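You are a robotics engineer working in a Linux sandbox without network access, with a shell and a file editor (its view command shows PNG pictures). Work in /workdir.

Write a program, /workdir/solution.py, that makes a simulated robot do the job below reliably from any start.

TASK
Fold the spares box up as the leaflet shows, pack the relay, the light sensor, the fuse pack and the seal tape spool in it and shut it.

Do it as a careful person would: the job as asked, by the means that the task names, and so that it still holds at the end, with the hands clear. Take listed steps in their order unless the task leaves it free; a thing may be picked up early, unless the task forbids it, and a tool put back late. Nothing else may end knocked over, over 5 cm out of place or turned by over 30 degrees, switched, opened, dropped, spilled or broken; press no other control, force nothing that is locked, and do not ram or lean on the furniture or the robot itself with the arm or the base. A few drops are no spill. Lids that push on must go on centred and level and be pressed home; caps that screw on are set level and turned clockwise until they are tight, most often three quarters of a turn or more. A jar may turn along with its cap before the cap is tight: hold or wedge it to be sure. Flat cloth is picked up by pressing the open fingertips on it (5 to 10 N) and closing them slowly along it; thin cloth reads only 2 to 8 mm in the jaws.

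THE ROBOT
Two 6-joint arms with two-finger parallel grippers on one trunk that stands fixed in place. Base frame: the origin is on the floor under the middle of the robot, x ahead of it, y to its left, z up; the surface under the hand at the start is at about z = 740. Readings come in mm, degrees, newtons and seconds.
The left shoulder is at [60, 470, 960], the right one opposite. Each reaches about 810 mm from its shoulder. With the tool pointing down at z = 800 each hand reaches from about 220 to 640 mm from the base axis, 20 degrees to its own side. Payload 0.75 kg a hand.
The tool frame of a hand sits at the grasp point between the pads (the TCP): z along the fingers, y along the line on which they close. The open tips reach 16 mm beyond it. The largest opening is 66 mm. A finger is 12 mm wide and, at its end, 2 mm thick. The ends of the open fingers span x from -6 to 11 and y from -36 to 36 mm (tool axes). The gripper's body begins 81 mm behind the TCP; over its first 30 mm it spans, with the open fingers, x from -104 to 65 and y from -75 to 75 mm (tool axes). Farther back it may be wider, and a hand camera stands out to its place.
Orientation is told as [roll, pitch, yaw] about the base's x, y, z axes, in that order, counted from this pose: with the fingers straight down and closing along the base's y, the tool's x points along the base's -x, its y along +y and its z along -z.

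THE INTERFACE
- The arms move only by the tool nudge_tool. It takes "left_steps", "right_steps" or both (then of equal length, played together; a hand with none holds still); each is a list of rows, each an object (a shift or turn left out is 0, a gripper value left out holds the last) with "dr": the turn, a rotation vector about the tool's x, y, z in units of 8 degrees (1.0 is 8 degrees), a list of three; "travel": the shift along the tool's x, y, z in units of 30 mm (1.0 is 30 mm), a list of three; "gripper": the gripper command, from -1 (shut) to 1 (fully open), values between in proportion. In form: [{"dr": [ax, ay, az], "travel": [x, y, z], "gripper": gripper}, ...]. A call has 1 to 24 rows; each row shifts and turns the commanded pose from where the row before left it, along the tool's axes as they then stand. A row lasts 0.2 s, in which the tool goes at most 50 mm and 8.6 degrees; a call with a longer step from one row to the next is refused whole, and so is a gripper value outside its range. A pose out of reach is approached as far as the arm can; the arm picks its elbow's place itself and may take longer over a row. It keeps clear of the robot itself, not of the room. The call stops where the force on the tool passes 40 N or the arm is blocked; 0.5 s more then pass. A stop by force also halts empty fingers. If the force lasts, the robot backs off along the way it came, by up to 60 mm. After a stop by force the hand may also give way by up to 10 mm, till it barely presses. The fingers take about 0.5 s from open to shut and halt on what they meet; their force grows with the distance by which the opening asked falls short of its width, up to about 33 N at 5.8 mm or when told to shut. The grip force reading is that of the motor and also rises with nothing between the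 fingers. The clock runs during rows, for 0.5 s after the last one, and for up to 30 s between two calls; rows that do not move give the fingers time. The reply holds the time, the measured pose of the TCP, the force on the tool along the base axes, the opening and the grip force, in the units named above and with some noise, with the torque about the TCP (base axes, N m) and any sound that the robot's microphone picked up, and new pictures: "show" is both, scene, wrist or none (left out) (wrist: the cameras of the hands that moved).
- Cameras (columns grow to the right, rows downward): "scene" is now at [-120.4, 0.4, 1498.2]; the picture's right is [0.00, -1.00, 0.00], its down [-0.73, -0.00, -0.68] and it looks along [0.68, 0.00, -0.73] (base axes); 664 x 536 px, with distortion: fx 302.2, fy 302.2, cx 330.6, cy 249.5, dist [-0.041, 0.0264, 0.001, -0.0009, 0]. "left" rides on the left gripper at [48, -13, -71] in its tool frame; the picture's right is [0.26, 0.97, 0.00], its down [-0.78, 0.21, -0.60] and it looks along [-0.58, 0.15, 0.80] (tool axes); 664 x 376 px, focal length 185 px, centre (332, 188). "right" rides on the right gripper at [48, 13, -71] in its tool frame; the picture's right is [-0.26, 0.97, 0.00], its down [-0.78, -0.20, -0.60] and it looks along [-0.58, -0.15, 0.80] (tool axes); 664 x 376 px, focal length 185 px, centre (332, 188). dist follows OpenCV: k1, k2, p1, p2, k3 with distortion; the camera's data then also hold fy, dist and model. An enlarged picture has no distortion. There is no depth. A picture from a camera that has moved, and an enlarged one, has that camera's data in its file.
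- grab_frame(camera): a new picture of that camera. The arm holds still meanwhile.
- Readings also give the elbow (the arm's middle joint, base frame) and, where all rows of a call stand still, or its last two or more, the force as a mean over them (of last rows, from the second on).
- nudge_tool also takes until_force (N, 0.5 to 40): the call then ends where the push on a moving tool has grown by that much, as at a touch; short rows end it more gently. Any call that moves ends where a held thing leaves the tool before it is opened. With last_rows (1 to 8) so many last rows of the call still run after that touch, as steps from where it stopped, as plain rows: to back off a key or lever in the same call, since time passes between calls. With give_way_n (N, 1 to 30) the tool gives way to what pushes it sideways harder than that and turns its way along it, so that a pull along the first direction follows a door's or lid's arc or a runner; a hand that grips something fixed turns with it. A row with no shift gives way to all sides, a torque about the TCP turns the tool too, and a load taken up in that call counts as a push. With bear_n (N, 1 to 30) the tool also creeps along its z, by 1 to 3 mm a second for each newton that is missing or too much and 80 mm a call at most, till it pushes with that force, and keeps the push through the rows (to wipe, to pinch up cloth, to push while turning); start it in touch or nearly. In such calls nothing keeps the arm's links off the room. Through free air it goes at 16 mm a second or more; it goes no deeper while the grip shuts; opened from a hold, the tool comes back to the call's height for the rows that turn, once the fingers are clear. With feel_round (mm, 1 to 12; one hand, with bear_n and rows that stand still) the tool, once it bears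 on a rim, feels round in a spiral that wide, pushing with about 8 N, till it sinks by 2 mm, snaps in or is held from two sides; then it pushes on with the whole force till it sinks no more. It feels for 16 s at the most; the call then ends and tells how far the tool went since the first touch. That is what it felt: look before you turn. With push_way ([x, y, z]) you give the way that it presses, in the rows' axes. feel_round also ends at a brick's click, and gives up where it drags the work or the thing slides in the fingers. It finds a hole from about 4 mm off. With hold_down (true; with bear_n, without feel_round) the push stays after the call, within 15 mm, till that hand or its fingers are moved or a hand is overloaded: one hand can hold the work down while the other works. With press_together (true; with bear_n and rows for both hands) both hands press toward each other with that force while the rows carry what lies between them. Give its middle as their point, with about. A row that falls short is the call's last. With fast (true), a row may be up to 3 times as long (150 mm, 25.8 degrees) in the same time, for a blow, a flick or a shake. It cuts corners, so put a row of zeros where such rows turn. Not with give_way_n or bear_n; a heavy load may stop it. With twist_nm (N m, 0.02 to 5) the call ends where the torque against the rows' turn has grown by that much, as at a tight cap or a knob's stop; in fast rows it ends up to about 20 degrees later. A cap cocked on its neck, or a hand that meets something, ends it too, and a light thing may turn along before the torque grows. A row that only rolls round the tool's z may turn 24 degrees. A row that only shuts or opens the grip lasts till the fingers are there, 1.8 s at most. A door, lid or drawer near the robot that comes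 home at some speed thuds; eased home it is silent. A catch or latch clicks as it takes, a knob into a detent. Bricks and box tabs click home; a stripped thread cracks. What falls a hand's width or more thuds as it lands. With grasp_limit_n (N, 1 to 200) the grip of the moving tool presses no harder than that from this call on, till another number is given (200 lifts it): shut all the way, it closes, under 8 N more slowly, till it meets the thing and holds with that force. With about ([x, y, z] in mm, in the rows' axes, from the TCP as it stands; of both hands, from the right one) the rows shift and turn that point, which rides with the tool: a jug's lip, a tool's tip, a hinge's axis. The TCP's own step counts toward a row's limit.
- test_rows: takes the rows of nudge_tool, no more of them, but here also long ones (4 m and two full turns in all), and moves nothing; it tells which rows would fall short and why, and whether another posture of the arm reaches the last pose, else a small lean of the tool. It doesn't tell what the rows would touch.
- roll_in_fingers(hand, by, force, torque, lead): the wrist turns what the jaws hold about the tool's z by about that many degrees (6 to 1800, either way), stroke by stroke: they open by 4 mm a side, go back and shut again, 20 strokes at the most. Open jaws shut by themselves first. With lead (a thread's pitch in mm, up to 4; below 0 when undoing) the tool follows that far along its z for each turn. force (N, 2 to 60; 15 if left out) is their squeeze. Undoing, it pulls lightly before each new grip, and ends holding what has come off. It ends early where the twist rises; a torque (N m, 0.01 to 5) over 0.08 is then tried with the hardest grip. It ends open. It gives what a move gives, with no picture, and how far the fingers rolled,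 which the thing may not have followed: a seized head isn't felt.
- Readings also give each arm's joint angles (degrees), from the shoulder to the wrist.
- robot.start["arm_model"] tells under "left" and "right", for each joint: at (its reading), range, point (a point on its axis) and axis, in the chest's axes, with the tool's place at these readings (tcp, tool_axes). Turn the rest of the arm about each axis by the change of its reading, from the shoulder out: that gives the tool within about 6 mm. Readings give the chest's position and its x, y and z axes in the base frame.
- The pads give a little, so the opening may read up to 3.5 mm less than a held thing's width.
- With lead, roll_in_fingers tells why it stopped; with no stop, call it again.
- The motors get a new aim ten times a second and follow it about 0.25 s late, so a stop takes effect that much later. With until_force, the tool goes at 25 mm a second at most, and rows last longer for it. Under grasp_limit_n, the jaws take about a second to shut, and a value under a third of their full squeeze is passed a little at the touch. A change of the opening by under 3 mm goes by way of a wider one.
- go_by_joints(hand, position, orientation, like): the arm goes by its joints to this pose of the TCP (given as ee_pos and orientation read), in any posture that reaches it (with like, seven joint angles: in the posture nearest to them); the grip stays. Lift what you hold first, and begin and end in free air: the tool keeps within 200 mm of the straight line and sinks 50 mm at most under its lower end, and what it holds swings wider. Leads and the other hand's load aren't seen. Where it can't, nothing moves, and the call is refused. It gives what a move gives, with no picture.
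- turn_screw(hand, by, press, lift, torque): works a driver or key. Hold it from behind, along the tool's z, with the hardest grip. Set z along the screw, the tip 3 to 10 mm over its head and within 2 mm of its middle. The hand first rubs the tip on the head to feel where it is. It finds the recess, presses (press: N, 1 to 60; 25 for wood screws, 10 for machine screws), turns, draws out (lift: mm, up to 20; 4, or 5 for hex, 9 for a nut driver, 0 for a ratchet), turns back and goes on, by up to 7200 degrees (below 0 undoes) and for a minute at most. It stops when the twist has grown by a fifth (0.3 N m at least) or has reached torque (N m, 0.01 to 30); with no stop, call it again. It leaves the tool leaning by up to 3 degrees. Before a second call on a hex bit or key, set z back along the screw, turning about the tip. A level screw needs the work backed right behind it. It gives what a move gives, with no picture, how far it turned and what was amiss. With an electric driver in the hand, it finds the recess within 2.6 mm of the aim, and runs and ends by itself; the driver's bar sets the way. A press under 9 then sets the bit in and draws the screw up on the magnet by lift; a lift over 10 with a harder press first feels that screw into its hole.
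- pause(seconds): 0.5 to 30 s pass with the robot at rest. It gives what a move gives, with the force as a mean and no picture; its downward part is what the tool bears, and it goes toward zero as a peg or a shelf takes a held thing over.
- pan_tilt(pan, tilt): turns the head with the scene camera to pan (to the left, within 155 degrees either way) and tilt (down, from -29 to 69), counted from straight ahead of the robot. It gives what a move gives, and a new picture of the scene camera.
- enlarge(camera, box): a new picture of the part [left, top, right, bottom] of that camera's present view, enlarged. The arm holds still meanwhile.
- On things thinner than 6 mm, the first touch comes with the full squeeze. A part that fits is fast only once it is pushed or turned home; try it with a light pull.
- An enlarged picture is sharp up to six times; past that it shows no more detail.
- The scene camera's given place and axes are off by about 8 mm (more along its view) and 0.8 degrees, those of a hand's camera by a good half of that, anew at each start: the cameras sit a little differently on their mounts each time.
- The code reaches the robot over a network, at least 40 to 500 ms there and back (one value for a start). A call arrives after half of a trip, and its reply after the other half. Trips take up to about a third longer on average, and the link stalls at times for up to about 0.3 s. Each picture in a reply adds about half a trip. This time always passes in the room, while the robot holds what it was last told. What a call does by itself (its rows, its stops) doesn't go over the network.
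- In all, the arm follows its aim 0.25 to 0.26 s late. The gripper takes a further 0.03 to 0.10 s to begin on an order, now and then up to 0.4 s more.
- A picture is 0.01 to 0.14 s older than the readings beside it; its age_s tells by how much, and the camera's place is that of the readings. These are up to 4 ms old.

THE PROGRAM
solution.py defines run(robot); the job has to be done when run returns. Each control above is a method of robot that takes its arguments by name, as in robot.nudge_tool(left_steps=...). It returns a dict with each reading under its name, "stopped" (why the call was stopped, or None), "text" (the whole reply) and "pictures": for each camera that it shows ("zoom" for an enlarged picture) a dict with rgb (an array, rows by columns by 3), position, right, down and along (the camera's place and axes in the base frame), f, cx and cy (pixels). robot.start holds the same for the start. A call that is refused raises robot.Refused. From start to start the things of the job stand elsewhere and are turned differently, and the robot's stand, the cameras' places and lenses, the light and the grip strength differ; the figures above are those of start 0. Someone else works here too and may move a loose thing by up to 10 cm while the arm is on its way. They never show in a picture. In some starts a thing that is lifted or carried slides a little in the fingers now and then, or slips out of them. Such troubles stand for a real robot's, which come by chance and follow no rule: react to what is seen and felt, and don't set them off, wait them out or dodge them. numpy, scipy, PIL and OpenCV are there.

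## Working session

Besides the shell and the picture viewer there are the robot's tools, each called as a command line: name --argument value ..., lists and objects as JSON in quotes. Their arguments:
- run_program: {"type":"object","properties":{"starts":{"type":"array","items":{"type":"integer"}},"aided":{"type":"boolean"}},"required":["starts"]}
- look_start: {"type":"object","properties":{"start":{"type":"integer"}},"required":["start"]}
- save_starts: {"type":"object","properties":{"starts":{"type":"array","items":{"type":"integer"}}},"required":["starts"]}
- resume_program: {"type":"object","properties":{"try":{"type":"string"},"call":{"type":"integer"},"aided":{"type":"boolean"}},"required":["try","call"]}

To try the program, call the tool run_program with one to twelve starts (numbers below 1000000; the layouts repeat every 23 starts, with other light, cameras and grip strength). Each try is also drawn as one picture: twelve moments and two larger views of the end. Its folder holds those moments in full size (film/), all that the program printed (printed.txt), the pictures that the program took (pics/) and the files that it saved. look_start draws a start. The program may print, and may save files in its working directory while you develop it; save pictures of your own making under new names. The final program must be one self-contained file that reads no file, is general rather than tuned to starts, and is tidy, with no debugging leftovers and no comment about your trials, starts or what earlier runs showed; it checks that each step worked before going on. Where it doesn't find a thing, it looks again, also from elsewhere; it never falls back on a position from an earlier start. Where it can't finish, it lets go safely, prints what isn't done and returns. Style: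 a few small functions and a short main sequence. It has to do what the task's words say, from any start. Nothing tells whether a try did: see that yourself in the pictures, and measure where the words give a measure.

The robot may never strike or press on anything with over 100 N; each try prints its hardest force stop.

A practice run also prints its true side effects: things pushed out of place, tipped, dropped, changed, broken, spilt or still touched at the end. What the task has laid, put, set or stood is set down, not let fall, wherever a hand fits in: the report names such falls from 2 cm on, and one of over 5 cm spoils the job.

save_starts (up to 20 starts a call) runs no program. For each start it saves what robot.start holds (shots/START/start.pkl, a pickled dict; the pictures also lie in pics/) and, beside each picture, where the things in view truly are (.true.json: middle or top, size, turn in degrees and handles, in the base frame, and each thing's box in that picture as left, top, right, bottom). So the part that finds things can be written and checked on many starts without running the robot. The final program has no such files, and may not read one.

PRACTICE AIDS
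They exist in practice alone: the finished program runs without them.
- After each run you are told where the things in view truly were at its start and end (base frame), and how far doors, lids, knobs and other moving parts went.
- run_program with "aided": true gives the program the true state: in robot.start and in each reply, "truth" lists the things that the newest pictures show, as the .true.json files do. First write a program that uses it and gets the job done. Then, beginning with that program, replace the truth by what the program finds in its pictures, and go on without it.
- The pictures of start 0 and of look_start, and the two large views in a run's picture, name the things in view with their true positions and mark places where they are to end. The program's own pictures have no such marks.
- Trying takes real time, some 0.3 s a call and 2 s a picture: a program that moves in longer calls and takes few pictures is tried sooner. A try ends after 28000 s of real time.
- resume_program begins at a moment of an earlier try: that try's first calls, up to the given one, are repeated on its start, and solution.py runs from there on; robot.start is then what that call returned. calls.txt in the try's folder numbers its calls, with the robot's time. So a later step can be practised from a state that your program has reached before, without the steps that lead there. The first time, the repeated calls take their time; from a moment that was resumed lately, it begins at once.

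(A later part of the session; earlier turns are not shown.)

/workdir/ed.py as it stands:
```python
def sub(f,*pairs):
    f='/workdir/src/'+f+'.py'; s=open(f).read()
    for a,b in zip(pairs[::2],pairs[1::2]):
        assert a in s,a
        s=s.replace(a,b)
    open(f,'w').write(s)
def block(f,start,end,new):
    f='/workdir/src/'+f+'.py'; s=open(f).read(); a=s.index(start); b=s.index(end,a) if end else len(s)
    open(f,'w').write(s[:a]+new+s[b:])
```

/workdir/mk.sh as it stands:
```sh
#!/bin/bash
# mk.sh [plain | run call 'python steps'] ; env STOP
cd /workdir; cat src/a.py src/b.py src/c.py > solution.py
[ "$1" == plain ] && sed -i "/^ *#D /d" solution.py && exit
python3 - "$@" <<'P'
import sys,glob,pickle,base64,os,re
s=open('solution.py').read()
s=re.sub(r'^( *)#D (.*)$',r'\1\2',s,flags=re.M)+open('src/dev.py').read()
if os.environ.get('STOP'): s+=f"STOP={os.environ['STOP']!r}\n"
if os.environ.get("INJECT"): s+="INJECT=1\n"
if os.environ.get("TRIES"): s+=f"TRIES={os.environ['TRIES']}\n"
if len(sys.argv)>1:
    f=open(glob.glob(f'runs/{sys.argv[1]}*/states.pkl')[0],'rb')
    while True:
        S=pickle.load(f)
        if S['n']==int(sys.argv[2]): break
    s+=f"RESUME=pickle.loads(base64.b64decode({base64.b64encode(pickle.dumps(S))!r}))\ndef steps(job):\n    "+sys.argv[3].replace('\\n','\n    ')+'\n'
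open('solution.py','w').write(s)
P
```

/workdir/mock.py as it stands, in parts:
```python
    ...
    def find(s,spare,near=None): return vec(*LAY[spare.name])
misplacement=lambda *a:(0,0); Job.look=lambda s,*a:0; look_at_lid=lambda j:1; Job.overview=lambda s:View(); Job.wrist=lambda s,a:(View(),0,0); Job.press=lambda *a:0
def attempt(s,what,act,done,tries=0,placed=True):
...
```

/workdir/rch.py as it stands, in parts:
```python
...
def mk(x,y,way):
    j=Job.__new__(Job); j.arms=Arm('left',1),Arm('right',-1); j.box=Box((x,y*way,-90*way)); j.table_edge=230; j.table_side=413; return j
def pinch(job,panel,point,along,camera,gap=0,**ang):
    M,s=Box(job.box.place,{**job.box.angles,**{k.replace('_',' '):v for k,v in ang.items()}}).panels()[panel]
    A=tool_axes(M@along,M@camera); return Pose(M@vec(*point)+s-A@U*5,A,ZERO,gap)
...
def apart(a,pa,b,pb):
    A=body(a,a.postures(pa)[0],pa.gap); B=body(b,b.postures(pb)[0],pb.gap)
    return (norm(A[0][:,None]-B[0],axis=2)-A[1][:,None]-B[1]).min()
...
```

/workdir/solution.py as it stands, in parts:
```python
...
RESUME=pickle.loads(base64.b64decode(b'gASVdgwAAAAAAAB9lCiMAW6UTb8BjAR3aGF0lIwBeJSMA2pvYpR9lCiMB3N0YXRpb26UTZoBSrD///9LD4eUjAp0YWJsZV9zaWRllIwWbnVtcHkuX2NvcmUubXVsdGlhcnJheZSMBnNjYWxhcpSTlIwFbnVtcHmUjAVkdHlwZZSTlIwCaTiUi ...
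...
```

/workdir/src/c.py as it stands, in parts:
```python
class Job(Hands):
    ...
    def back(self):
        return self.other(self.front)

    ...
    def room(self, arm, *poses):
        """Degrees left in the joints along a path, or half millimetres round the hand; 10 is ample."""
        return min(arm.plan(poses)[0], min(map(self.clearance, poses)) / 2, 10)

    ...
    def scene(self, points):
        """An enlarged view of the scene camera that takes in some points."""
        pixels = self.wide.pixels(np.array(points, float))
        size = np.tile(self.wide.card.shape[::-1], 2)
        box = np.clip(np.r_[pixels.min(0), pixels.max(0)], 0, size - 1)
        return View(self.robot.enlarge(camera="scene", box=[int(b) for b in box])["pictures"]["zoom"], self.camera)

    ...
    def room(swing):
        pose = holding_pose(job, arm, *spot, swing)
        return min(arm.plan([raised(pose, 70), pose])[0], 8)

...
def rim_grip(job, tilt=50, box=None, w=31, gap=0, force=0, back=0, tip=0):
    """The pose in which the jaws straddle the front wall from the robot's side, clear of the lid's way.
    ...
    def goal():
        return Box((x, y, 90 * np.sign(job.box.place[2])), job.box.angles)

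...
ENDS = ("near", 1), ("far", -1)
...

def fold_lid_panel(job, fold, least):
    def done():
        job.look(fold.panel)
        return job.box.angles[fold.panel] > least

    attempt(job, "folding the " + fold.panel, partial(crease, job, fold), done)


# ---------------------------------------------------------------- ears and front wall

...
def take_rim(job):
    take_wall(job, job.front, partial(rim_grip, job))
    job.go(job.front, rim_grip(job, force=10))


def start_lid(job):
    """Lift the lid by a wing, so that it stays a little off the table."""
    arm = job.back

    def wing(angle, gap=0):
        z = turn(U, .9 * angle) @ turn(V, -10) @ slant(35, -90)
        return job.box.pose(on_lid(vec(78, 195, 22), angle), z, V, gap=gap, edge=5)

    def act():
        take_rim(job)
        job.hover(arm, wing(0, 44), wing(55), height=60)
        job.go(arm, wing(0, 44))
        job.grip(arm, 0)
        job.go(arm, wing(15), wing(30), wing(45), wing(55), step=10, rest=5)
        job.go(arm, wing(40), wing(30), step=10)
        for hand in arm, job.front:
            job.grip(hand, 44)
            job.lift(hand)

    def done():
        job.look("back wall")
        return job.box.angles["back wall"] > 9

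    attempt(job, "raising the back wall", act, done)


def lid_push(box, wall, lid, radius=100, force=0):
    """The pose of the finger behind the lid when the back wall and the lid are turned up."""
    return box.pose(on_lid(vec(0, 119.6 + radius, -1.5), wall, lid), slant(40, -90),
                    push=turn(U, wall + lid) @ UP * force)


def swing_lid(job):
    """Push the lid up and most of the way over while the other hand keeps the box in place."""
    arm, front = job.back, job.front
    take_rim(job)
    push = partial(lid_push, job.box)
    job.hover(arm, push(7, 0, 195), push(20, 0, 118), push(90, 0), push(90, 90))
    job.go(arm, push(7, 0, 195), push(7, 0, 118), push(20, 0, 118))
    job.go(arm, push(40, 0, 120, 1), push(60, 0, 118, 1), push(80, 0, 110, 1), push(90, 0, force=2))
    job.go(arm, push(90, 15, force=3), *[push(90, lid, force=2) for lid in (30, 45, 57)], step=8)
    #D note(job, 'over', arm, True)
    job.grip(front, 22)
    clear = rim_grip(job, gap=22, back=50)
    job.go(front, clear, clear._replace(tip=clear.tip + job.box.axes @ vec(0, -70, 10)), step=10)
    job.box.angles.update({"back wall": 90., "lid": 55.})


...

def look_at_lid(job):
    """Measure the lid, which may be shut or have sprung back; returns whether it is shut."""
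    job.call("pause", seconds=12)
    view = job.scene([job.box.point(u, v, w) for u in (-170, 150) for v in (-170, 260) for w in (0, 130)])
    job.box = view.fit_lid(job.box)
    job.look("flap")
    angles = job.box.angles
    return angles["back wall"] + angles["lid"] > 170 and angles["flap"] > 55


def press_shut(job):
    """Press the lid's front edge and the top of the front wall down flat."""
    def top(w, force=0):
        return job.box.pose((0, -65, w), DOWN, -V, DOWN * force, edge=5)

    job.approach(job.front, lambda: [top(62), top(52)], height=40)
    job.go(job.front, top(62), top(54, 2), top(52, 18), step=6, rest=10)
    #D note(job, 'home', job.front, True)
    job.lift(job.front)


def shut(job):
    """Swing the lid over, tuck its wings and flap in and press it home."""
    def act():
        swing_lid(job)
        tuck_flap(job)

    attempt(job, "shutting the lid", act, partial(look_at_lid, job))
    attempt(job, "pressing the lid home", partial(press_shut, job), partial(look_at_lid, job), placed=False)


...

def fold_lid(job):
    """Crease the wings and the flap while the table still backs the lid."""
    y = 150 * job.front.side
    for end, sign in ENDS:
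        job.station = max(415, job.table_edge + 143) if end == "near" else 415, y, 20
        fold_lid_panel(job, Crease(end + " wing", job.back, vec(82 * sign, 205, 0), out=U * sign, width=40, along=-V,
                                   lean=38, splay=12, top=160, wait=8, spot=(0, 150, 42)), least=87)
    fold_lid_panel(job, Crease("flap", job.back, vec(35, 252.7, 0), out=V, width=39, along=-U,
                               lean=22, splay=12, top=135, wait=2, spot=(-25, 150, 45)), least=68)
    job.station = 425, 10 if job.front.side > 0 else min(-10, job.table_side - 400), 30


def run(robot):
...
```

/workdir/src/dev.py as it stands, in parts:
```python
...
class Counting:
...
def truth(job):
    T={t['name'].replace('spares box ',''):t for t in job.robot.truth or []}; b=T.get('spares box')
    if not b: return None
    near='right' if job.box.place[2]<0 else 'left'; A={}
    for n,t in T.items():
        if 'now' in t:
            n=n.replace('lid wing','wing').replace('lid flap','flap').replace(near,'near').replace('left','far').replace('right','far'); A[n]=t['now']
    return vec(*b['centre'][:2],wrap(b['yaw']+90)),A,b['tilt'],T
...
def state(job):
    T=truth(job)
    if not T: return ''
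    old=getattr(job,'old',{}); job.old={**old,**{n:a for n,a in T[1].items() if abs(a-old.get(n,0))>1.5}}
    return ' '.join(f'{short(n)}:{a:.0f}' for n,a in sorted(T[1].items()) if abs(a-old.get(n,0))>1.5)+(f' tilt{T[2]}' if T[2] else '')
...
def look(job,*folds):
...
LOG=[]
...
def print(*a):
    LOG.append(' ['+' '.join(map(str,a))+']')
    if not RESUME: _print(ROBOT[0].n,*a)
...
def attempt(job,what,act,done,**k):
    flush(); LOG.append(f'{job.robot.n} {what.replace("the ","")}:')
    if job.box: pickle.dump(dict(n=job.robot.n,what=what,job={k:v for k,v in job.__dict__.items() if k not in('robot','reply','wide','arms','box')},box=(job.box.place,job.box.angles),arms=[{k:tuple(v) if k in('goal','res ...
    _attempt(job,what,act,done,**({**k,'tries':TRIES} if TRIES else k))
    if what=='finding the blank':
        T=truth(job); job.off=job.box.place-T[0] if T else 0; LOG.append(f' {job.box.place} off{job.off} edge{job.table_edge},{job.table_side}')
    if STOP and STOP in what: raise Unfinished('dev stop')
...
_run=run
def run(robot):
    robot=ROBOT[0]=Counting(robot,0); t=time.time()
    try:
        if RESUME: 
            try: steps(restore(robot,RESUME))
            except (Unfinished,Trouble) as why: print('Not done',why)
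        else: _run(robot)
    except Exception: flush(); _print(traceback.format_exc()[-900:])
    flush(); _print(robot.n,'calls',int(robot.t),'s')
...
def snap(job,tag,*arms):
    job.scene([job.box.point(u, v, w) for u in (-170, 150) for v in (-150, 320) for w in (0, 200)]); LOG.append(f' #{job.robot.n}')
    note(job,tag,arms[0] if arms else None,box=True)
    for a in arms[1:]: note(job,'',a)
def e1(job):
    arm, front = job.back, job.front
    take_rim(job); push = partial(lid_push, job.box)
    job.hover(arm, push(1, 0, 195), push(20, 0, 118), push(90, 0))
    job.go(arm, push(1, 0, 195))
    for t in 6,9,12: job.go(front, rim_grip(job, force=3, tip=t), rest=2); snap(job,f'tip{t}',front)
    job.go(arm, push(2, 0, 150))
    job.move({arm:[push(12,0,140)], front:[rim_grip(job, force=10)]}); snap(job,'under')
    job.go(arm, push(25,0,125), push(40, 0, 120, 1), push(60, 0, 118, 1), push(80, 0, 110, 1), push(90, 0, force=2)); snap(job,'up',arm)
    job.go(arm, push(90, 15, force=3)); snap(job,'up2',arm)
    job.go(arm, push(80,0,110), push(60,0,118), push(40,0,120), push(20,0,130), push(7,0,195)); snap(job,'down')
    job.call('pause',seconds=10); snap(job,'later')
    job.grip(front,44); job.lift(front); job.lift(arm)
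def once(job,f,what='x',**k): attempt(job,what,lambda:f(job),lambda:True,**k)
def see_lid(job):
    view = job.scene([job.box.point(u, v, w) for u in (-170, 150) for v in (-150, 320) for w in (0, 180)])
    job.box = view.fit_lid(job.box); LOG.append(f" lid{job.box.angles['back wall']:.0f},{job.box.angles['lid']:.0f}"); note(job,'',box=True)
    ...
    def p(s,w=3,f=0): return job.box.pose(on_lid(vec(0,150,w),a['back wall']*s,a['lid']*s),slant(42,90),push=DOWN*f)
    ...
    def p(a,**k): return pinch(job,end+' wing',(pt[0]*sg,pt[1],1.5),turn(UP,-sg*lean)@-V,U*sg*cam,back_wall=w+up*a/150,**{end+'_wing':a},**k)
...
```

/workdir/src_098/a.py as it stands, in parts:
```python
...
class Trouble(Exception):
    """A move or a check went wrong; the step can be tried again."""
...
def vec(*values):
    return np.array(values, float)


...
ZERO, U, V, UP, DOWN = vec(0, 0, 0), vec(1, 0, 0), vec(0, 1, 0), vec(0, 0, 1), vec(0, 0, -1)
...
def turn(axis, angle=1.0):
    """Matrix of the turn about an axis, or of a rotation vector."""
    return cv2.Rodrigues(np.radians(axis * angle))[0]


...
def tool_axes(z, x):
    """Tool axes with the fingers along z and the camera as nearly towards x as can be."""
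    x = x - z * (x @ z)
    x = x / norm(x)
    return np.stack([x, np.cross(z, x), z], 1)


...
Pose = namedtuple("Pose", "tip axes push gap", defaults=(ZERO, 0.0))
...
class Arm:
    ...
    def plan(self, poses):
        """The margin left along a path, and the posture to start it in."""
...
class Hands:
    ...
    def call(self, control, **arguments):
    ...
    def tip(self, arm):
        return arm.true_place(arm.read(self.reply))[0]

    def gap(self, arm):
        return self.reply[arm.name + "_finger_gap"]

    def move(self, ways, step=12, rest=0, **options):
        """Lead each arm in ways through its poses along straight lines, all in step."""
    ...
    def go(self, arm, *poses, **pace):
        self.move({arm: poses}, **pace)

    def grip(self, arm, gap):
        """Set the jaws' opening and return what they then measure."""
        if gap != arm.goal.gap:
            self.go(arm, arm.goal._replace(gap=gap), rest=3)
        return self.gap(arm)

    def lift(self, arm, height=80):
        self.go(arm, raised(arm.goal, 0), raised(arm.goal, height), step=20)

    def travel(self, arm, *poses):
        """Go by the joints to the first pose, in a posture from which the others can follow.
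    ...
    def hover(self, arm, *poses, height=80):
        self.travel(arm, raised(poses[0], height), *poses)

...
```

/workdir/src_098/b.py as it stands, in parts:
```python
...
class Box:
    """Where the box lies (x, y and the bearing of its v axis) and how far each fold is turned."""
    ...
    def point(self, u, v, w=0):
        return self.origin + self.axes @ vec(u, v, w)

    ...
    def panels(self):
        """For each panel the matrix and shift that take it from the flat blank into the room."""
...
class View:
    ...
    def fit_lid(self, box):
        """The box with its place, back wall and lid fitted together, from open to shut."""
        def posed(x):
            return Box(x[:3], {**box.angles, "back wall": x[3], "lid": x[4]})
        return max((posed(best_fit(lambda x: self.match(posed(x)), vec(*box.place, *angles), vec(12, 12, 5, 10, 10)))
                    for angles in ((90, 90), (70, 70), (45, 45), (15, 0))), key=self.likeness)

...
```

```bash
cd /workdir && cat > r2.py <<'P'
from rch import *
from multiprocessing import Pool
def bk(p,d): return p._replace(tip=p.tip-p.axes[:,2]*d)
def one(a):
    x,y,s0=a; j=mk(x,y,1); o=f'{x},{y} s{s0}'
    for end,sg in ENDS:
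      for cam in 1,-1:
        o+=f' |{end[0]}{cam}:'
        for s1 in 35,45,55,65:
            P=[pinch(j,end+' wing',(112*sg,217,1.5),turn(UP,-sg*24)@-V,U*sg*cam,back_wall=s0+(s1-s0)*a/160,**{end+'_wing':a}) for a in range(0,161,20)]
            o+=f' {j.room(j.back,bk(P[0],45),*P):.0f}'
    for lean in 0,20:
      o+=f' |F{lean}:'
      for s1 in 25,35,45:
          P=[pinch(j,'flap',(-10,270,1.5),turn(UP,-lean)@-V,U,back_wall=s0+(s1-s0)*a/135,flap=a) for a in range(0,136,15)]
          o+=f' {j.room(j.back,bk(P[0],45),*P):.0f}'
      try: o+=f' ap{apart(j.back,P[-1],j.front,rim_grip(j)):.0f}'
      except IndexError: pass
    return o
for o in Pool(2).map(one,list(product((400,),(-110,-70,-30),(35,45,55,65)))+list(product((425,),(-70,-30),(45,55)))): print(o.replace('-90','x'))
P
python3 r2.py
```

```text
400,-110 s35 |n1: 9 10 10 4 |n-1: 6 6 6 1 |f1: 10 10 10 10 |f-1: -0 -0 10 10 |F0: 10 10 -0 ap43 |F20: 10 10 10 ap10
400,-110 s45 |n1: 10 10 9 4 |n-1: 8 7 4 0 |f1: 7 7 7 7 |f-1: 1 1 10 7 |F0: 10 10 -0 ap43 |F20: 10 10 10 ap10
400,-110 s55 |n1: 4 4 3 -1 |n-1: -0 -1 -8 x |f1: -4 -4 1 -4 |f-1: x x 4 4 |F0: 10 10 -0 ap43 |F20: 10 10 10 ap10
400,-110 s65 |n1: 6 6 6 4 |n-1: 5 5 5 5 |f1: x x -3 x |f-1: x x 4 4 |F0: 10 10 -0 ap43 |F20: 10 10 10 ap10
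400,-70 s35 |n1: 9 10 10 -1 |n-1: 6 6 6 -4 |f1: 10 10 10 10 |f-1: 3 3 4 2 |F0: 10 4 -6 ap46 |F20: 10 10 10 ap10
400,-70 s45 |n1: 8 5 1 -6 |n-1: 3 1 -9 -17 |f1: 3 3 4 3 |f-1: -1 -1 3 3 |F0: 10 4 -6 ap46 |F20: 10 10 10 ap10
400,-70 s55 |n1: -5 -14 -25 -41 |n-1: -34 x x -30 |f1: x x 0 x |f-1: x x -1 -1 |F0: 10 4 -6 ap46 |F20: 10 10 10 ap10
400,-70 s65 |n1: 7 7 7 -1 |n-1: 7 7 7 7 |f1: x x -5 x |f-1: x x -8 -8 |F0: 10 4 -6 ap46 |F20: 10 10 10 ap10
400,-30 s35 |n1: 9 9 6 x |n-1: 6 5 -1 x |f1: 10 10 10 10 |f-1: 0 1 1 1 |F0: 8 -3 -14 ap52 |F20: 10 10 5 ap10
400,-30 s45 |n1: 3 -4 -26 x |n-1: -3 -17 -54 -36 |f1: -0 -0 2 -0 |f-1: -7 -7 -7 -7 |F0: 8 -3 -14 ap52 |F20: 10 10 5 ap10
400,-30 s55 |n1: x x x x |n-1: -78 -64 -67 -77 |f1: x x -2 x |f-1: x x -9 -9 |F0: 8 -3 -14 ap52 |F20: 10 10 5 ap10
400,-30 s65 |n1: 10 10 10 x |n-1: 10 10 10 10 |f1: x x -10 x |f-1: x x x x |F0: 8 -3 -14 ap52 |F20: 10 10 5 ap10
425,-70 s45 |n1: 10 8 6 -0 |n-1: 6 3 1 -5 |f1: -1 -1 -1 -1 |f-1: -7 -8 -10 -10 |F0: 10 3 -7 ap46 |F20: 10 10 10 ap10
425,-70 s55 |n1: 2 1 -2 -10 |n-1: -3 -11 x x |f1: x x -5 x |f-1: x x -8 -8 |F0: 10 3 -7 ap46 |F20: 10 10 10 ap10
425,-30 s45 |n1: 5 3 -5 x |n-1: 1 -4 -17 x |f1: x x 1 x |f-1: x x -10 -10 |F0: 4 -5 x |F20: 10 10 4 ap10
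425,-30 s55 |n1: -15 -32 -43 x |n-1: -40 -40 -24 -24 |f1: x x -8 x |f-1: x x x x |F0: 4 -5 x |F20: 10 10 4 ap10
```

```bash
cd /workdir && python3 - <<'P'
from ed import *
block('c','def fold_lid_panel(','# ---------------------------------------------------------------- ears','')
block('c','def start_lid(job):','def lid_push(','''def leave_rim(job):
    job.grip(job.front, 44)
    job.lift(job.front)


def look_at_lid(job, *folds):
    """Measure the lid, wherever it has sprung back to, and some of its folds; returns its slope."""
    view = job.scene([job.box.point(u, v, w) for u in (-170, 150) for v in (-170, 300) for w in (0, 160)])
    job.box = view.fit_lid(job.box)
    job.look(*folds)
    return job.box.angles["back wall"] + job.box.angles["lid"]


''')
sub('c','def swing_lid(job):','''def raise_back(job):
    """Tip the box to get a finger under the lid, and stand the back wall up with the lid on it."""
    arm, front = job.back, job.front

    def act():
        take_rim(job)
        push = partial(lid_push, job.box)
        arc = [push(25, 0, 125), push(45, 0, 120, 1), push(62, 0, 90, 1), push(75, 0, 40, 2)]
        job.hover(arm, push(1, 0, 195), *arc)
        job.move({arm: [push(1, 0, 195)], front: [rim_grip(job, force=3, tip=7)]})
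        job.go(arm, push(2, 0, 150))
        job.move({arm: [push(12, 0, 140)], front: [rim_grip(job, force=10)]})
        job.go(arm, *arc, push(90, 0, 0, 5), rest=3)
        #D if RESUME: snap(job, 'up', arm)
        job.go(arm, push(50, 0, 40), push(35, 0, 110), push(30, 0, 195), step=20)
        leave_rim(job)

    attempt(job, "raising the back wall", act, lambda: look_at_lid(job) > 25)


# A panel of the lid; the spot on the flat blank at which it is pinched and how far the fingers are
# turned there from the blank's length; the angle to which it is overbent, and the least it has to keep.
Bend = namedtuple("Bend", "panel spot skew top least")
BENDS = (Bend("far wing", vec(-112, 217, 1.5), 24, 160, 80),
         Bend("near wing", vec(112, 217, 1.5), -24, 160, 80),
         Bend("flap", vec(-10, 270, 1.5), -15, 137, 62))


def pinch_pose(job, bend, angle, slope=33, gap=0, back=0):
    """The pose in which the jaws straddle a panel at some angle on the raised lid."""
    angles = {**job.box.angles, bend.panel: angle, "back wall": slope - job.box.angles["lid"]}
    matrix, shift = Box(job.box.place, angles).panels()[bend.panel]
    axes = tool_axes(matrix @ turn(UP, bend.skew) @ -V, matrix @ U * -bend.skew)
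    return Pose(matrix @ bend.spot + shift - axes @ vec(5, 0, back), axes, ZERO, gap)


def bend_panel(job, bend):
    """Pinch a wing or the flap of the raised lid and overbend it, so that it springs back to about square."""
    arm, pinch = job.back, partial(pinch_pose, job, bend)

    def act():
        take_rim(job)
        start = job.box.angles[bend.panel]
        entry = partial(pinch_pose, job, bend._replace(skew=bend.skew / 3), start, look_at_lid(job), 44)
        stroke = [pinch(angle) for angle in np.linspace(start, bend.top, 11)]
        job.travel(arm, entry(back=50), entry(), *stroke)
        job.go(arm, entry(), pinch(start, gap=24), step=10)
        #D if RESUME: snap(job, 'at', arm)
        if job.grip(arm, 0) < .5:
            raise Trouble("the jaws have missed it")
        job.go(arm, *stroke, rest=15)
        #D snap(job, 'top%.1f' % job.gap(arm), arm)
        job.box.angles[bend.panel] = rest = .58 * bend.top
        job.go(arm, *map(pinch, np.linspace(bend.top, rest, 5)))
        job.grip(arm, 24)
        job.go(arm, pinch(rest, gap=24, back=70))
        leave_rim(job)

    def done():
        look_at_lid(job, bend.panel)
        return job.box.angles[bend.panel] > bend.least

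    attempt(job, "folding the " + bend.panel, act, done)


def swing_lid(job):''')
block('c','def look_at_lid(job):','def press_shut','''def stays_shut(job):
    """Whether the lid is down and its flap in, once the card has had time to spring back."""
    job.call("pause", seconds=12)
    return look_at_lid(job, "flap") > 170 and job.box.angles["flap"] > 55


''')
sub('c','partial(look_at_lid, job)','partial(stays_shut, job)','        start_lid(job)\n','')
block('c','def fold_lid(job):','def run(','''def fold_lid(job):
    """Stand up the back wall with the lid, then fold in the lid's wings and its flap."""
    side = job.front.side
    job.station = shutting = 425, 10 if side > 0 else min(-10, job.table_side - 400), 30
    raise_back(job)
    job.station = 405, -55 if side > 0 else min(55, job.table_side - 370), 15
    for bend in BENDS:
        bend_panel(job, bend)
    job.station = shutting


''')
block('dev','def e1(job)','def once','')
block('dev','def see_lid',None,'''_lal=look_at_lid
def look_at_lid(job,*f):
    r=_lal(job,*f); LOG.append(f" lid{job.box.angles['back wall']:.0f},{job.box.angles['lid']:.0f}"+''.join(f' ={job.box.angles[n]:.0f}' for n in f)); T=truth(job)
    if T and not f:
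        A={**job.box.angles,**job.old,**T[1]}; B=Box(T[0]+job.off,A)
        for n in 'far wing','near wing':
            p=vec(82 if n[0]=='n' else -82,225,1.5); (M,s),(N,t)=job.box.panels()['lid'],B.panels()['lid']; LOG.append(' W%d,%d,%d'%tuple((M.T@(N@p+t-M@p-s)).round()))
    LOG.append(' '+state(job)); return r
''')
P
sed -i 's/look_at_lid=lambda j:1;/look_at_lid=lambda j,*a:SL[0] if j.box.angles["far wing"]<1 else SL[1]; stays_shut=lambda j:1; SL=eval(os.environ.get("SL","55,38"));/' mock.py; sed -i 's/old=getattr(job,.old.,{}); job.old/old=getattr(job,"old",{}); job.old/' src/dev.py; sed -i 's/A={\*\*job.box.angles,\*\*job.old,/A={**job.box.angles,**getattr(job,"old",{}),/' src/dev.py
for sl in 55,38 65,48 40,28; do SL=$sl python3 mock.py "[0,3,18]"; done; FLIP=1 python3 mock.py "[0,1,2]";  SIDE=400 FLIP=1 python3 mock.py "[0]"
```

```text
0 424 [FAIL folding the far wing: the right arm does not reach ['job.travel(arm, entry(back=50), entry(), *stroke)', 'raise Trouble(f"the {arm.name} arm does not reach"']]
3 467 ligh25,0r0 [FAIL folding the far wing: the left arm does not reach ['job.travel(arm, entry(back=50), entry(), *stroke)', 'raise Trouble(f"the {arm.name} arm does not reach"']]
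18 421 [9, 6] [FAIL folding the far wing: the left arm does not reach ['job.travel(arm, entry(back=50), entry(), *stroke)', 'raise Trouble(f"the {arm.name} arm does not reach"']]
hash 5702020.531
0 424 [FAIL folding the far wing: the right arm does not reach ['job.travel(arm, entry(back=50), entry(), *stroke)', 'raise Trouble(f"the {arm.name} arm does not reach"']]
3 467 ligh25,0r0 [FAIL folding the far wing: the left arm does not reach ['job.travel(arm, entry(back=50), entry(), *stroke)', 'raise Trouble(f"the {arm.name} arm does not reach"']]
18 421 [9, 6] [FAIL folding the far wing: the left arm does not reach ['job.travel(arm, entry(back=50), entry(), *stroke)', 'raise Trouble(f"the {arm.name} arm does not reach"']]
hash 5711994.751
0 424 
3 467 ligh25,0r0
18 421 [9, 6] [folding the flap: cab (-1, 16, ['job.travel(arm, entry(back=50)', 'self.swing(arm, poses[0], q)'])] [folding the flap: handle (0, 11, ['job.travel(arm, entry(back=50)', 'self.swing(arm, poses[0], q)'])]
hash 5967865.950
0 424 fuse25,0r2 [FAIL folding the far wing: the left arm does not reach ['job.travel(arm, entry(back=50), entry(), *stroke)', 'raise Trouble(f"the {arm.name} arm does not reach"']]
1 468 [FAIL folding the far wing: the left arm does not reach ['job.travel(arm, entry(back=50), entry(), *stroke)', 'raise Trouble(f"the {arm.name} arm does not reach"']]
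2 474 [FAIL folding the far wing: the left arm does not reach ['job.travel(arm, entry(back=50), entry(), *stroke)', 'raise Trouble(f"the {arm.name} arm does not reach"']]
hash 5604419.472
0 400 fuse25,0r2 [FAIL folding the far wing: the left arm does not reach ['job.travel(arm, entry(back=50), entry(), *stroke)', 'raise Trouble(f"the {arm.name} arm does not reach"']]
hash 1879952.630
```

```bash
cd /workdir && python3 - <<'P'
from ed import *
sub('c','''BENDS = (Bend("far wing", vec(-112, 217, 1.5), 24, 160, 80),
         Bend("near wing", vec(112, 217, 1.5), -24, 160, 80),''','''BENDS = (Bend("near wing", vec(112, 217, 1.5), -24, 160, 80),
         Bend("far wing", vec(-112, 217, 1.5), 24, 160, 80),''',
'''        entry = partial(pinch_pose, job, bend._replace(skew=bend.skew / 3), start, look_at_lid(job), 44)
''','''        entry = partial(pinch, start, 44, slope=look_at_lid(job))
''','entry(back=50)','entry(back=45)','pinch(start, gap=24)','pinch(start, 24)','pinch(rest, gap=24, back=70)','pinch(rest, 24, back=70)')
block('c','def pinch_pose(','def bend_panel','''def pinch_pose(job, bend, angle, gap=0, back=0, slope=LID_SLOPE):
    """The pose in which the jaws straddle a panel at some angle; they lie as they would at LID_SLOPE."""
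    def panel(slope):
        angles = {**job.box.angles, bend.panel: angle, "back wall": slope - job.box.angles["lid"]}
        return Box(job.box.place, angles).panels()[bend.panel]

    (matrix, shift), (turned, _), along = panel(slope), panel(LID_SLOPE), turn(UP, bend.skew) @ -V
    axes = tool_axes(turned @ along, turned @ U * -bend.skew)
    return Pose(matrix @ (bend.spot - along * back) + shift - axes @ U * 5, axes, ZERO, gap)


''')
sub('c','137, 62))\n','137, 62))\nLID_SLOPE = 33   # at which one hand can turn each of these panels all the way\n')
P
for sl in 55,38 65,48 40,28; do SL=$sl python3 mock.py "[0,3,18]"; done; cat > r3.py <<'P'
from rch import *
j=mk(405,-51,-1)
for b in BENDS:
    P=[pinch_pose(j,b,0,44,45,28)]+[pinch_pose(j,b,a) for a in np.linspace(0,b.top,11)]+[pinch_pose(j,b,.58*b.top),pinch_pose(j,b,.58*b.top,24,70)]
    print(b.panel,j.back.plan(P[:-2]),j.back.plan(P),P[0].tip,P[0].tip-216*P[0].axes[:,2],min(apart(j.back,p,j.front,rim_grip(j)) for p in P[:-1]))
print(j.back.plan([j.back.rest]))
P
python3 r3.py
```

```text
0 424 
3 467 ligh25,0r0
18 421 [9, 6]
hash 5990643.485
0 424 
3 467 ligh25,0r0
18 421 [9, 6]
hash 6021327.083
0 424 
3 467 ligh25,0r0
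18 421 [9, 6]
hash 5965250.776
near wing (np.float64(12.344013227710974), array([  -7.,   14.,  166., -124.,   60.,  104.])) (np.float64(12.344013227710974), array([  -7.,   14.,  166., -124.,   60.,  104.])) [279. 289. 830.] [191. 454. 938.] 175.32588848129512
far wing (np.float64(11.325141846866451), array([  -2.,   59.,   56.,  -52.,   98., -160.])) (np.float64(11.325141846866451), array([  -2.,   59.,   56.,  -52.,   98., -160.])) [531. 289. 830.] [619. 454. 938.] 235.60321246391567
flap (np.float64(12.198461537402785), array([  8.,  17., 133., -80.,  58.,  64.])) (np.float64(12.198461537402785), array([  8.,  17., 133., -80.,  58.,  64.])) [408. 337. 856.] [352. 512. 969.] 28.2245826758479
(15, array([-38.,  -3.,  84.,   0.,  98., -38.]))
```

```bash
cd /workdir && python3 - <<'P'
from ed import *
sub('c','vec(-10, 270, 1.5), -15, 137','vec(-25, 270, 1.5), -14, 137')
P
python3 r3.py | tail -2 | cut -c1-60,130-; TRIES=1 STOP=flap ./mk.sh 100_start20 351 'fold_lid(job)'
```

```text
flap (np.float64(10.155889076900152), array([  8.,  19., 129 19., 129., -78.,  59.,  61.])) [424. 337. 856.] [372. 513. 970.] 37.61670441275257
(15, array([-38.,  -3.,  84.,   0.,  98., -38.]))
```

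resume_program --try "100_start20" --call 351 --aided true

```text
start 20: the program ran to its end; ended at 748 s after 111 calls; force stops 0; side effects: none; picture: runs/105_start20/film.png
truly, at the start (base frame, mm): spares box middle [363.0, -19.0, 741.0], turned -146.0 degrees; relay middle [586.0, 224.0, 750.0], turned -136.0 degrees; spares box inside top [364.0, -20.0, 743.0], turned -146.0 degrees; light sensor middle [315.0, 260.0, 749.0], turned -32.0 degrees; fuse pack middle [319.0, -283.0, 749.0], turned -98.0 degrees; seal tape spool middle [363.0, -432.0, 748.0], turned -159.0 degrees; spares box right lid wing middle [385.0, -232.0, 741.0], turned to 0.0 degrees (shut 90.0, open 0.0); spares box right back ear middle [324.0, -159.0, 741.0], turned to 0.0 degrees (shut 90.0, open 0.0); spares box lid middle [466.0, -174.0, 741.0], turned to -0.0 degrees (shut 90.0, open 0.0); spares box back wall middle [416.0, -98.0, 741.0], turned to -0.0 degrees (shut 90.0, open 0.0); spares box right side middle [271.0, -80.0, 741.0], turned to 0.0 degrees (shut 90.0, open 0.0); spares box lid flap middle [514.0, -245.0, 741.0], turned to 0.0 degrees (shut 90.0, open 0.0); spares box wall top middle [295.0, 84.0, 741.0], turned to -0.0 degrees (shut 90.0, open 0.0); spares box front wall middle [310.0, 61.0, 741.0], turned to -0.0 degrees (shut 90.0, open 0.0); spares box inner wall middle [280.0, 107.0, 741.0], turned to 0.0 degrees (shut 90.0, open 0.0); spares box left front ear middle [401.0, 124.0, 741.0], turned to -0.0 degrees (shut 90.0, open 0.0)
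truly, at the end (base frame, mm): spares box middle [406.0, -67.0, 741.0], turned -179.0 degrees; relay middle [407.0, -27.0, 753.0], turned 96.0 degrees; spares box inside top [406.0, -69.0, 743.0], turned -179.0 degrees; light sensor middle [448.0, -55.0, 752.0], turned -89.0 degrees; fuse pack middle [364.0, -50.0, 752.0], turned -91.0 degrees; seal tape spool middle [408.0, -93.0, 751.0], turned -127.0 degrees; spares box lid flap middle [410.0, -285.0, 843.0], turned to 77.2 degrees (shut 90.0, open 0.0); spares box right lid wing middle [327.0, -233.0, 802.0], turned to 88.3 degrees (shut 90.0, open 0.0); spares box lid middle [410.0, -240.0, 785.0], turned to 32.1 degrees (shut 90.0, open 0.0); spares box left lid wing middle [493.0, -230.0, 802.0], turned to 83.6 degrees (shut 90.0, open 0.0); spares box right back ear middle [348.0, -138.0, 766.0], turned to 88.0 degrees (shut 90.0, open 0.0); spares box back wall middle [408.0, -163.0, 744.0], turned to 4.8 degrees (shut 90.0, open 0.0); spares box left back ear middle [467.0, -136.0, 765.0], turned to 87.4 degrees (shut 90.0, open 0.0); spares box right side middle [319.0, -69.0, 766.0], turned to 88.9 degrees (shut 90.0, open 0.0); spares box wall top middle [405.0, 1.0, 790.0], turned to 84.5 degrees (shut 90.0, open 0.0); spares box left side middle [493.0, -66.0, 766.0], turned to 89.9 degrees (shut 90.0, open 0.0)
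truly, parts that move: spares box right lid wing turns from 90 (shut) to 0 (open) degrees: 0 at the start, -2.4 to 154.4 on the way, 88.3 at the end; spares box right back ear turns from 90 (shut) to 0 (open) degrees: 0 at the start, 0 to 94.8 on the way, 88 at the end; spares box lid turns from 90 (shut) to 0 (open) degrees: -0 at the start, -0.1 to 113 on the way, 32.1 at the end; spares box back wall turns from 90 (shut) to 0 (open) degrees: -0 at the start, -0.1 to 34 on the way, 4.8 at the end; spares box right side turns from 90 (shut) to 0 (open) degrees: 0 at the start, 0 to 89.6 on the way, 88.9 at the end; spares box lid flap turns from 90 (shut) to 0 (open) degrees: 0 at the start, -24.6 to 136.3 on the way, 77.2 at the end; spares box wall top turns from 90 (shut) to 0 (open) degrees: -0 at the start, -0 to 93.9 on the way, 84.5 at the end; spares box front wall turns from 90 (shut) to 0 (open) degrees: -0 at the start, -0 to 90 on the way, 89.4 at the end
351 raising back wall: ERR[-3.1 -0.5 0.7] #365 |up B-6,-7,0 e1,-7,6 F0,4,1 bw:34 fbe:87 iw:87 li:113 nbe:88 ERR[-3. -0.7 0.3] lid22,51 W-2,-4,-3 W-2,-4,-2 bw:17 li:56 wt:92
372 folding near wing:
372 sliding box: ERR[-3.7 -0.7 0.5] |held B-4,0,-1 e1,0,-2 F0,0,2 iw:89 |there B-4,-1,0 e0,-1,-1 F0,-4,2 |open B-4,-1,0 e0,0,-1 F1,-1,1 wt:89 |up B-4,-1,0 e1,1,1 F0,0,-1 ERR[-2.8 -2.9 -0.1] ERR[-3.2 -3.1 0. ] ERR[-3.9 -1.5 0.7] lid21,49 W-2,-4,-3 W-2,-4,-1 iw:91 li:54 #392 |at B-4,-2,0 e2,-1,-1 F1,0,2 bw:1 li:29 #396 |top4.2 B-3,0,-2 e1,1,0 F2,2,2 fl:-25 li:23 nw:154 bw:5 fl:-0 li:35 nw:88 lid8,32 =91
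405 folding far wing: ERR[-2.2 -0.7 0.3] ERR[-3.6 0.7 -0.1] lid11,31 W-4,-2,-5 W-4,-2,-5 #416 |at B-4,1,0 e1,-1,-1 F3,0,1 #420 |top4.7 B-3,2,-1 e-3,6,-3 F-1,1,0 bw:7 fw:146 fl:-12 li:17 ERR[-2.5 -0.7 0.3] fw:84 fl:1 li:30 wt:87 lid9,29 =85
429 folding flap:
429 sliding box: ERR[-2.8 -0.6 0.3] |held B-3,2,0 e2,2,-1 F0,1,5 iw:94 |there B-3,3,-1 e1,2,0 F2,3,8 |open B-3,3,-1 e0,0,-2 F0,1,0 |up B-3,3,-1 e1,0,1 F0,-1,-2 ERR[-2.9 0.4 1.3] ERR[-3.1 -0.4 0.8] lid11,29 W0,-1,-5 W0,-3,-3 li:32 #449 |at B-3,1,-1 e1,0,-1 F1,0,1 #453 |top2.1 B-3,1,-1 e0,1,-1 F1,1,2 bw:1 fl:136 ERR[-2.1 -0.8 0.7] bw:5 fl:77 wt:84 lid7,31 =81 [Not done dev stop]
462 calls 747 s
```

```bash
cd /workdir && python3 - <<'P'
from ed import *
block('c','''        arc = [push(25''','''        leave_rim(job)

    attempt(job, "raising the back''','''        job.hover(arm, push(1, 0, 195), push(25, 0, 125), push(90, 0))
        job.move({arm: [push(1, 0, 195)], front: [rim_grip(job, force=3, tip=7)]})
        job.go(arm, push(2, 0, 150))
        job.move({arm: [push(12, 0, 140)], front: [rim_grip(job, force=10)]})
        job.go(arm, push(25, 0, 120), push(42, 0, 92, 1), push(65, 0, 90, 1), push(90, 0, 92, 2), push(90, 20, 95, 3),
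               rest=10)
        #D if RESUME: snap(job, 'up', arm)
        job.go(arm, push(90, 0, 92), push(65, 0), push(40, 0, 120), push(30, 0, 195), step=20)
''')
block('c','LID_SLOPE = 33','def bend_panel','''LEANING_LID = {"back wall": 33., "lid": 0.}   # lets one hand turn each of these panels all the way


def pinch_pose(job, bend, angle, gap=0, back=0):
    """The pose in which the jaws straddle a panel at some angle; they are turned to suit the leaning lid."""
    angles, along = {**job.box.angles, bend.panel: angle}, turn(UP, bend.skew) @ -V
    matrix, shift = Box(job.box.place, angles).panels()[bend.panel]
    leant = Box(job.box.place, {**angles, **LEANING_LID}).panels()[bend.panel][0]
    axes = tool_axes(leant @ along, leant @ U * -bend.skew)
    return Pose(matrix @ (bend.spot - along * back) + shift - axes @ U * 5, axes, ZERO, gap)


''')
block('c','''        start = job.box.angles[bend.panel]''','''        #D if RESUME: snap(job, 'at\'''','''        look_at_lid(job)
        start, *angles = np.linspace(job.box.angles[bend.panel], bend.top, 11)
        entry = [pinch(start, 44, back=45), pinch(start, 44)]
        job.box.angles.update(LEANING_LID)
        job.travel(arm, *entry, pinch(start), *map(pinch, angles))
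        job.go(arm, entry[1], pinch(start, 24), pinch(start, 7), step=10, rest=2)
        #D where(job, bend)
        job.look()
        job.go(arm, pinch(start, 7))
''')
sub('c',"#D if RESUME: snap(job, 'at', arm)","#D where(job, bend)",'''        job.go(arm, *stroke, rest=15)
''','''        job.go(arm, *map(pinch, angles))
        job.call("pause", seconds=10)
''','job.table_side - 370), 15','job.table_side - 380), 25')
P
cat >> src/dev.py <<'P'
def where(job,bend):
    job.scene([job.box.point(u, v, w) for u in (-170, 150) for v in (-150, 320) for w in (0, 200)]); T=truth(job)
    if not T: return
    C=[vec(*T[3][n+' lid wing']['centre']) for n in('left','right') if n+' lid wing' in T[3]]; L=T[3].get('lid')
    if L: M=job.box.panels()['lid'][0]; p=M.T@(job.tip(job.back)+job.back.goal.axes@U*5-vec(*L['centre'])-vec(*job.off[:2],0))+V*186.2; LOG.append(' P%.0f,%.0f,%.0f'%tuple(p))
P
TRIES=1 ./mk.sh 100_start20 351 'global BENDS\nBENDS=[b._replace(top=134,least=60) for b in BENDS]\nfold_lid(job)\nshut(job)'
```

```text
(no output)
```

resume_program --try "100_start20" --call 351 --aided true

```text
start 20: the program ran to its end; ended at 848 s after 156 calls; force stops 0; side effects: none; picture: runs/106_start20/film.png
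truly, at the start (base frame, mm): spares box middle [363.0, -19.0, 741.0], turned -146.0 degrees; relay middle [586.0, 224.0, 750.0], turned -136.0 degrees; spares box inside top [364.0, -20.0, 743.0], turned -146.0 degrees; light sensor middle [315.0, 260.0, 749.0], turned -32.0 degrees; fuse pack middle [319.0, -283.0, 749.0], turned -98.0 degrees; seal tape spool middle [363.0, -432.0, 748.0], turned -159.0 degrees; spares box right lid wing middle [385.0, -232.0, 741.0], turned to 0.0 degrees (shut 90.0, open 0.0); spares box right back ear middle [324.0, -159.0, 741.0], turned to 0.0 degrees (shut 90.0, open 0.0); spares box lid middle [466.0, -174.0, 741.0], turned to -0.0 degrees (shut 90.0, open 0.0); spares box back wall middle [416.0, -98.0, 741.0], turned to -0.0 degrees (shut 90.0, open 0.0); spares box right side middle [271.0, -80.0, 741.0], turned to 0.0 degrees (shut 90.0, open 0.0); spares box lid flap middle [514.0, -245.0, 741.0], turned to 0.0 degrees (shut 90.0, open 0.0); spares box wall top middle [295.0, 84.0, 741.0], turned to -0.0 degrees (shut 90.0, open 0.0); spares box front wall middle [310.0, 61.0, 741.0], turned to -0.0 degrees (shut 90.0, open 0.0); spares box inner wall middle [280.0, 107.0, 741.0], turned to 0.0 degrees (shut 90.0, open 0.0); spares box left front ear middle [401.0, 124.0, 741.0], turned to -0.0 degrees (shut 90.0, open 0.0)
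truly, at the end (base frame, mm): spares box middle [410.0, 13.0, 741.0], turned -179.0 degrees; relay middle [411.0, 52.0, 753.0], turned 99.0 degrees; spares box inside top [410.0, 12.0, 743.0], turned -179.0 degrees; light sensor middle [451.0, 32.0, 752.0], turned -90.0 degrees; fuse pack middle [367.0, 30.0, 752.0], turned -91.0 degrees; seal tape spool middle [412.0, -13.0, 751.0], turned -128.0 degrees; spares box lid flap middle [414.0, -167.0, 872.0], turned to 72.2 degrees (shut 90.0, open 0.0); spares box right lid wing middle [324.0, -133.0, 813.0], turned to 65.7 degrees (shut 90.0, open 0.0); spares box lid middle [413.0, -143.0, 801.0], turned to 52.2 degrees (shut 90.0, open 0.0); spares box left lid wing middle [500.0, -128.0, 813.0], turned to 74.8 degrees (shut 90.0, open 0.0); spares box wall top middle [408.0, 82.0, 790.0], turned to 83.9 degrees (shut 90.0, open 0.0); spares box front wall middle [408.0, 85.0, 766.0], turned to 89.4 degrees (shut 90.0, open 0.0); spares box right back ear middle [351.0, -57.0, 766.0], turned to 88.0 degrees (shut 90.0, open 0.0); spares box inner wall middle [408.0, 78.0, 767.0], turned to 95.2 degrees (shut 90.0, open 0.0); spares box back wall middle [412.0, -82.0, 743.0], turned to 4.5 degrees (shut 90.0, open 0.0); spares box left back ear middle [471.0, -55.0, 765.0], turned to 87.4 degrees (shut 90.0, open 0.0)
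truly, parts that move: spares box right lid wing turns from 90 (shut) to 0 (open) degrees: 0 at the start, 0 to 112.3 on the way, 65.7 at the end; spares box right back ear turns from 90 (shut) to 0 (open) degrees: 0 at the start, 0 to 88 on the way, 88 at the end; spares box lid turns from 90 (shut) to 0 (open) degrees: -0 at the start, -0 to 105.9 on the way, 52.2 at the end; spares box back wall turns from 90 (shut) to 0 (open) degrees: -0 at the start, -0 to 11.1 on the way, 4.5 at the end; spares box right side turns from 90 (shut) to 0 (open) degrees: 0 at the start, 0 to 89.7 on the way, 88.9 at the end; spares box lid flap turns from 90 (shut) to 0 (open) degrees: 0 at the start, -18 to 123.8 on the way, 72.2 at the end; spares box wall top turns from 90 (shut) to 0 (open) degrees: -0 at the start, -0 to 93.9 on the way, 83.9 at the end; spares box front wall turns from 90 (shut) to 0 (open) degrees: -0 at the start, -0 to 90.5 on the way, 89.4 at the end
351 raising back wall: ERR[-3. -0.5 0.7] #365 |up B-6,-8,0 e5,-3,-1 F2,2,0 fbe:87 iw:87 li:106 nbe:88 ERR[-3.2 -0.7 0.1] lid7,50 W-3,-3,-2 W-3,-3,-2 bw:3 li:53 wt:92
372 folding near wing:
372 sliding box: ERR[-4.2 -0.6 0.2] |held B-3,-1,0 e1,-1,-1 F0,-1,4 iw:89 |there B-4,0,0 e0,0,0 F0,-3,1 |open B-4,0,-1 e0,0,-1 F0,-2,0 wt:90 |up B-4,0,-1 e2,0,0 F0,0,0 ERR[-2.4 -0.9 0.9] ERR[-3. -1.1 1.1] ERR[-3.7 -1.5 0.7] lid6,50 W-2,-2,-3 W-2,-3,-2 iw:90 li:51 P114,226,10 ERR[-4.6 9.1 -1.5] moved14 P122,217,9 #400 |top4.0 B-4,10,1 e-4,0,0 F0,1,-1 bw:7 li:32 nw:112 ERR[-2.1 -0. 0.2] bw:3 li:41 nw:66 lid6,39 =68
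409 folding far wing: ERR[-2.8 -0.1 0.3] ERR[-3.1 -0.5 0.7] lid6,40 W-1,-1,-4 W-1,-3,-2 P-109,224,9 ERR[-4.3 11.2 -1.2] moved14 P-104,217,12 #428 |top2.4 B-3,12,0 e-7,15,-3 F-4,4,-2 bw:9 fw:127 fl:-17 li:30 tilt3 ERR[-2.6 0. 0.4] bw:3 fw:75 fl:-6 li:39 wt:88 lid7,35 =77
437 folding flap:
437 sliding box: ERR[-2.7 0.1 0.4] |held B-3,1,0 e1,1,-1 F0,-1,4 iw:92 |there B-3,1,0 e0,1,0 F2,1,8 |open B-3,1,0 e1,0,-1 F0,0,0 |up B-3,1,0 e2,0,0 F1,0,-1 ERR[-2.6 0.1 0.3] ERR[-3.2 0. 0.9] lid8,35 W0,-1,-3 W0,-3,-1 P-23,275,12 ERR[-4.5 6.3 -1.4] moved11 P-16,274,15 #465 |top1.9 B-5,8,1 e2,-4,-2 F2,0,0 fl:124 li:38 ERR[-2.2 -0.3 -0.1] fl?74/69 fl:69 li:40 wt:86 lid7,36 =74
474 shutting lid:
474 sliding box: ERR[-2.8 -0.3 0.1] |held B-3,1,0 e1,0,-2 F1,-2,4 iw:94 |there B-3,2,-1 e2,2,-1 F1,0,3 |open B-3,2,-1 e1,1,-2 F0,1,2 wt:85 |up B-3,2,-1 e0,1,1 F0,0,-2 ERR[-2.9 0.1 1. ] ERR[-3.7 0.6 1.2] |over B-3,5,-1 e2,-1,-4 F3,3,0 iw:96 li:53 [moved 244] ERR[ -1.5 -97.3 101.7] moved244 nw:75 [shutting the lid: the left arm does not reach] ERR[0.7 0.7 5.3] fl?50/72 moved9 fl:72 nw:66 lid-49,93 =50 [shutting the lid: not yet] [Not done shutting the lid]
507 calls 846 s
```

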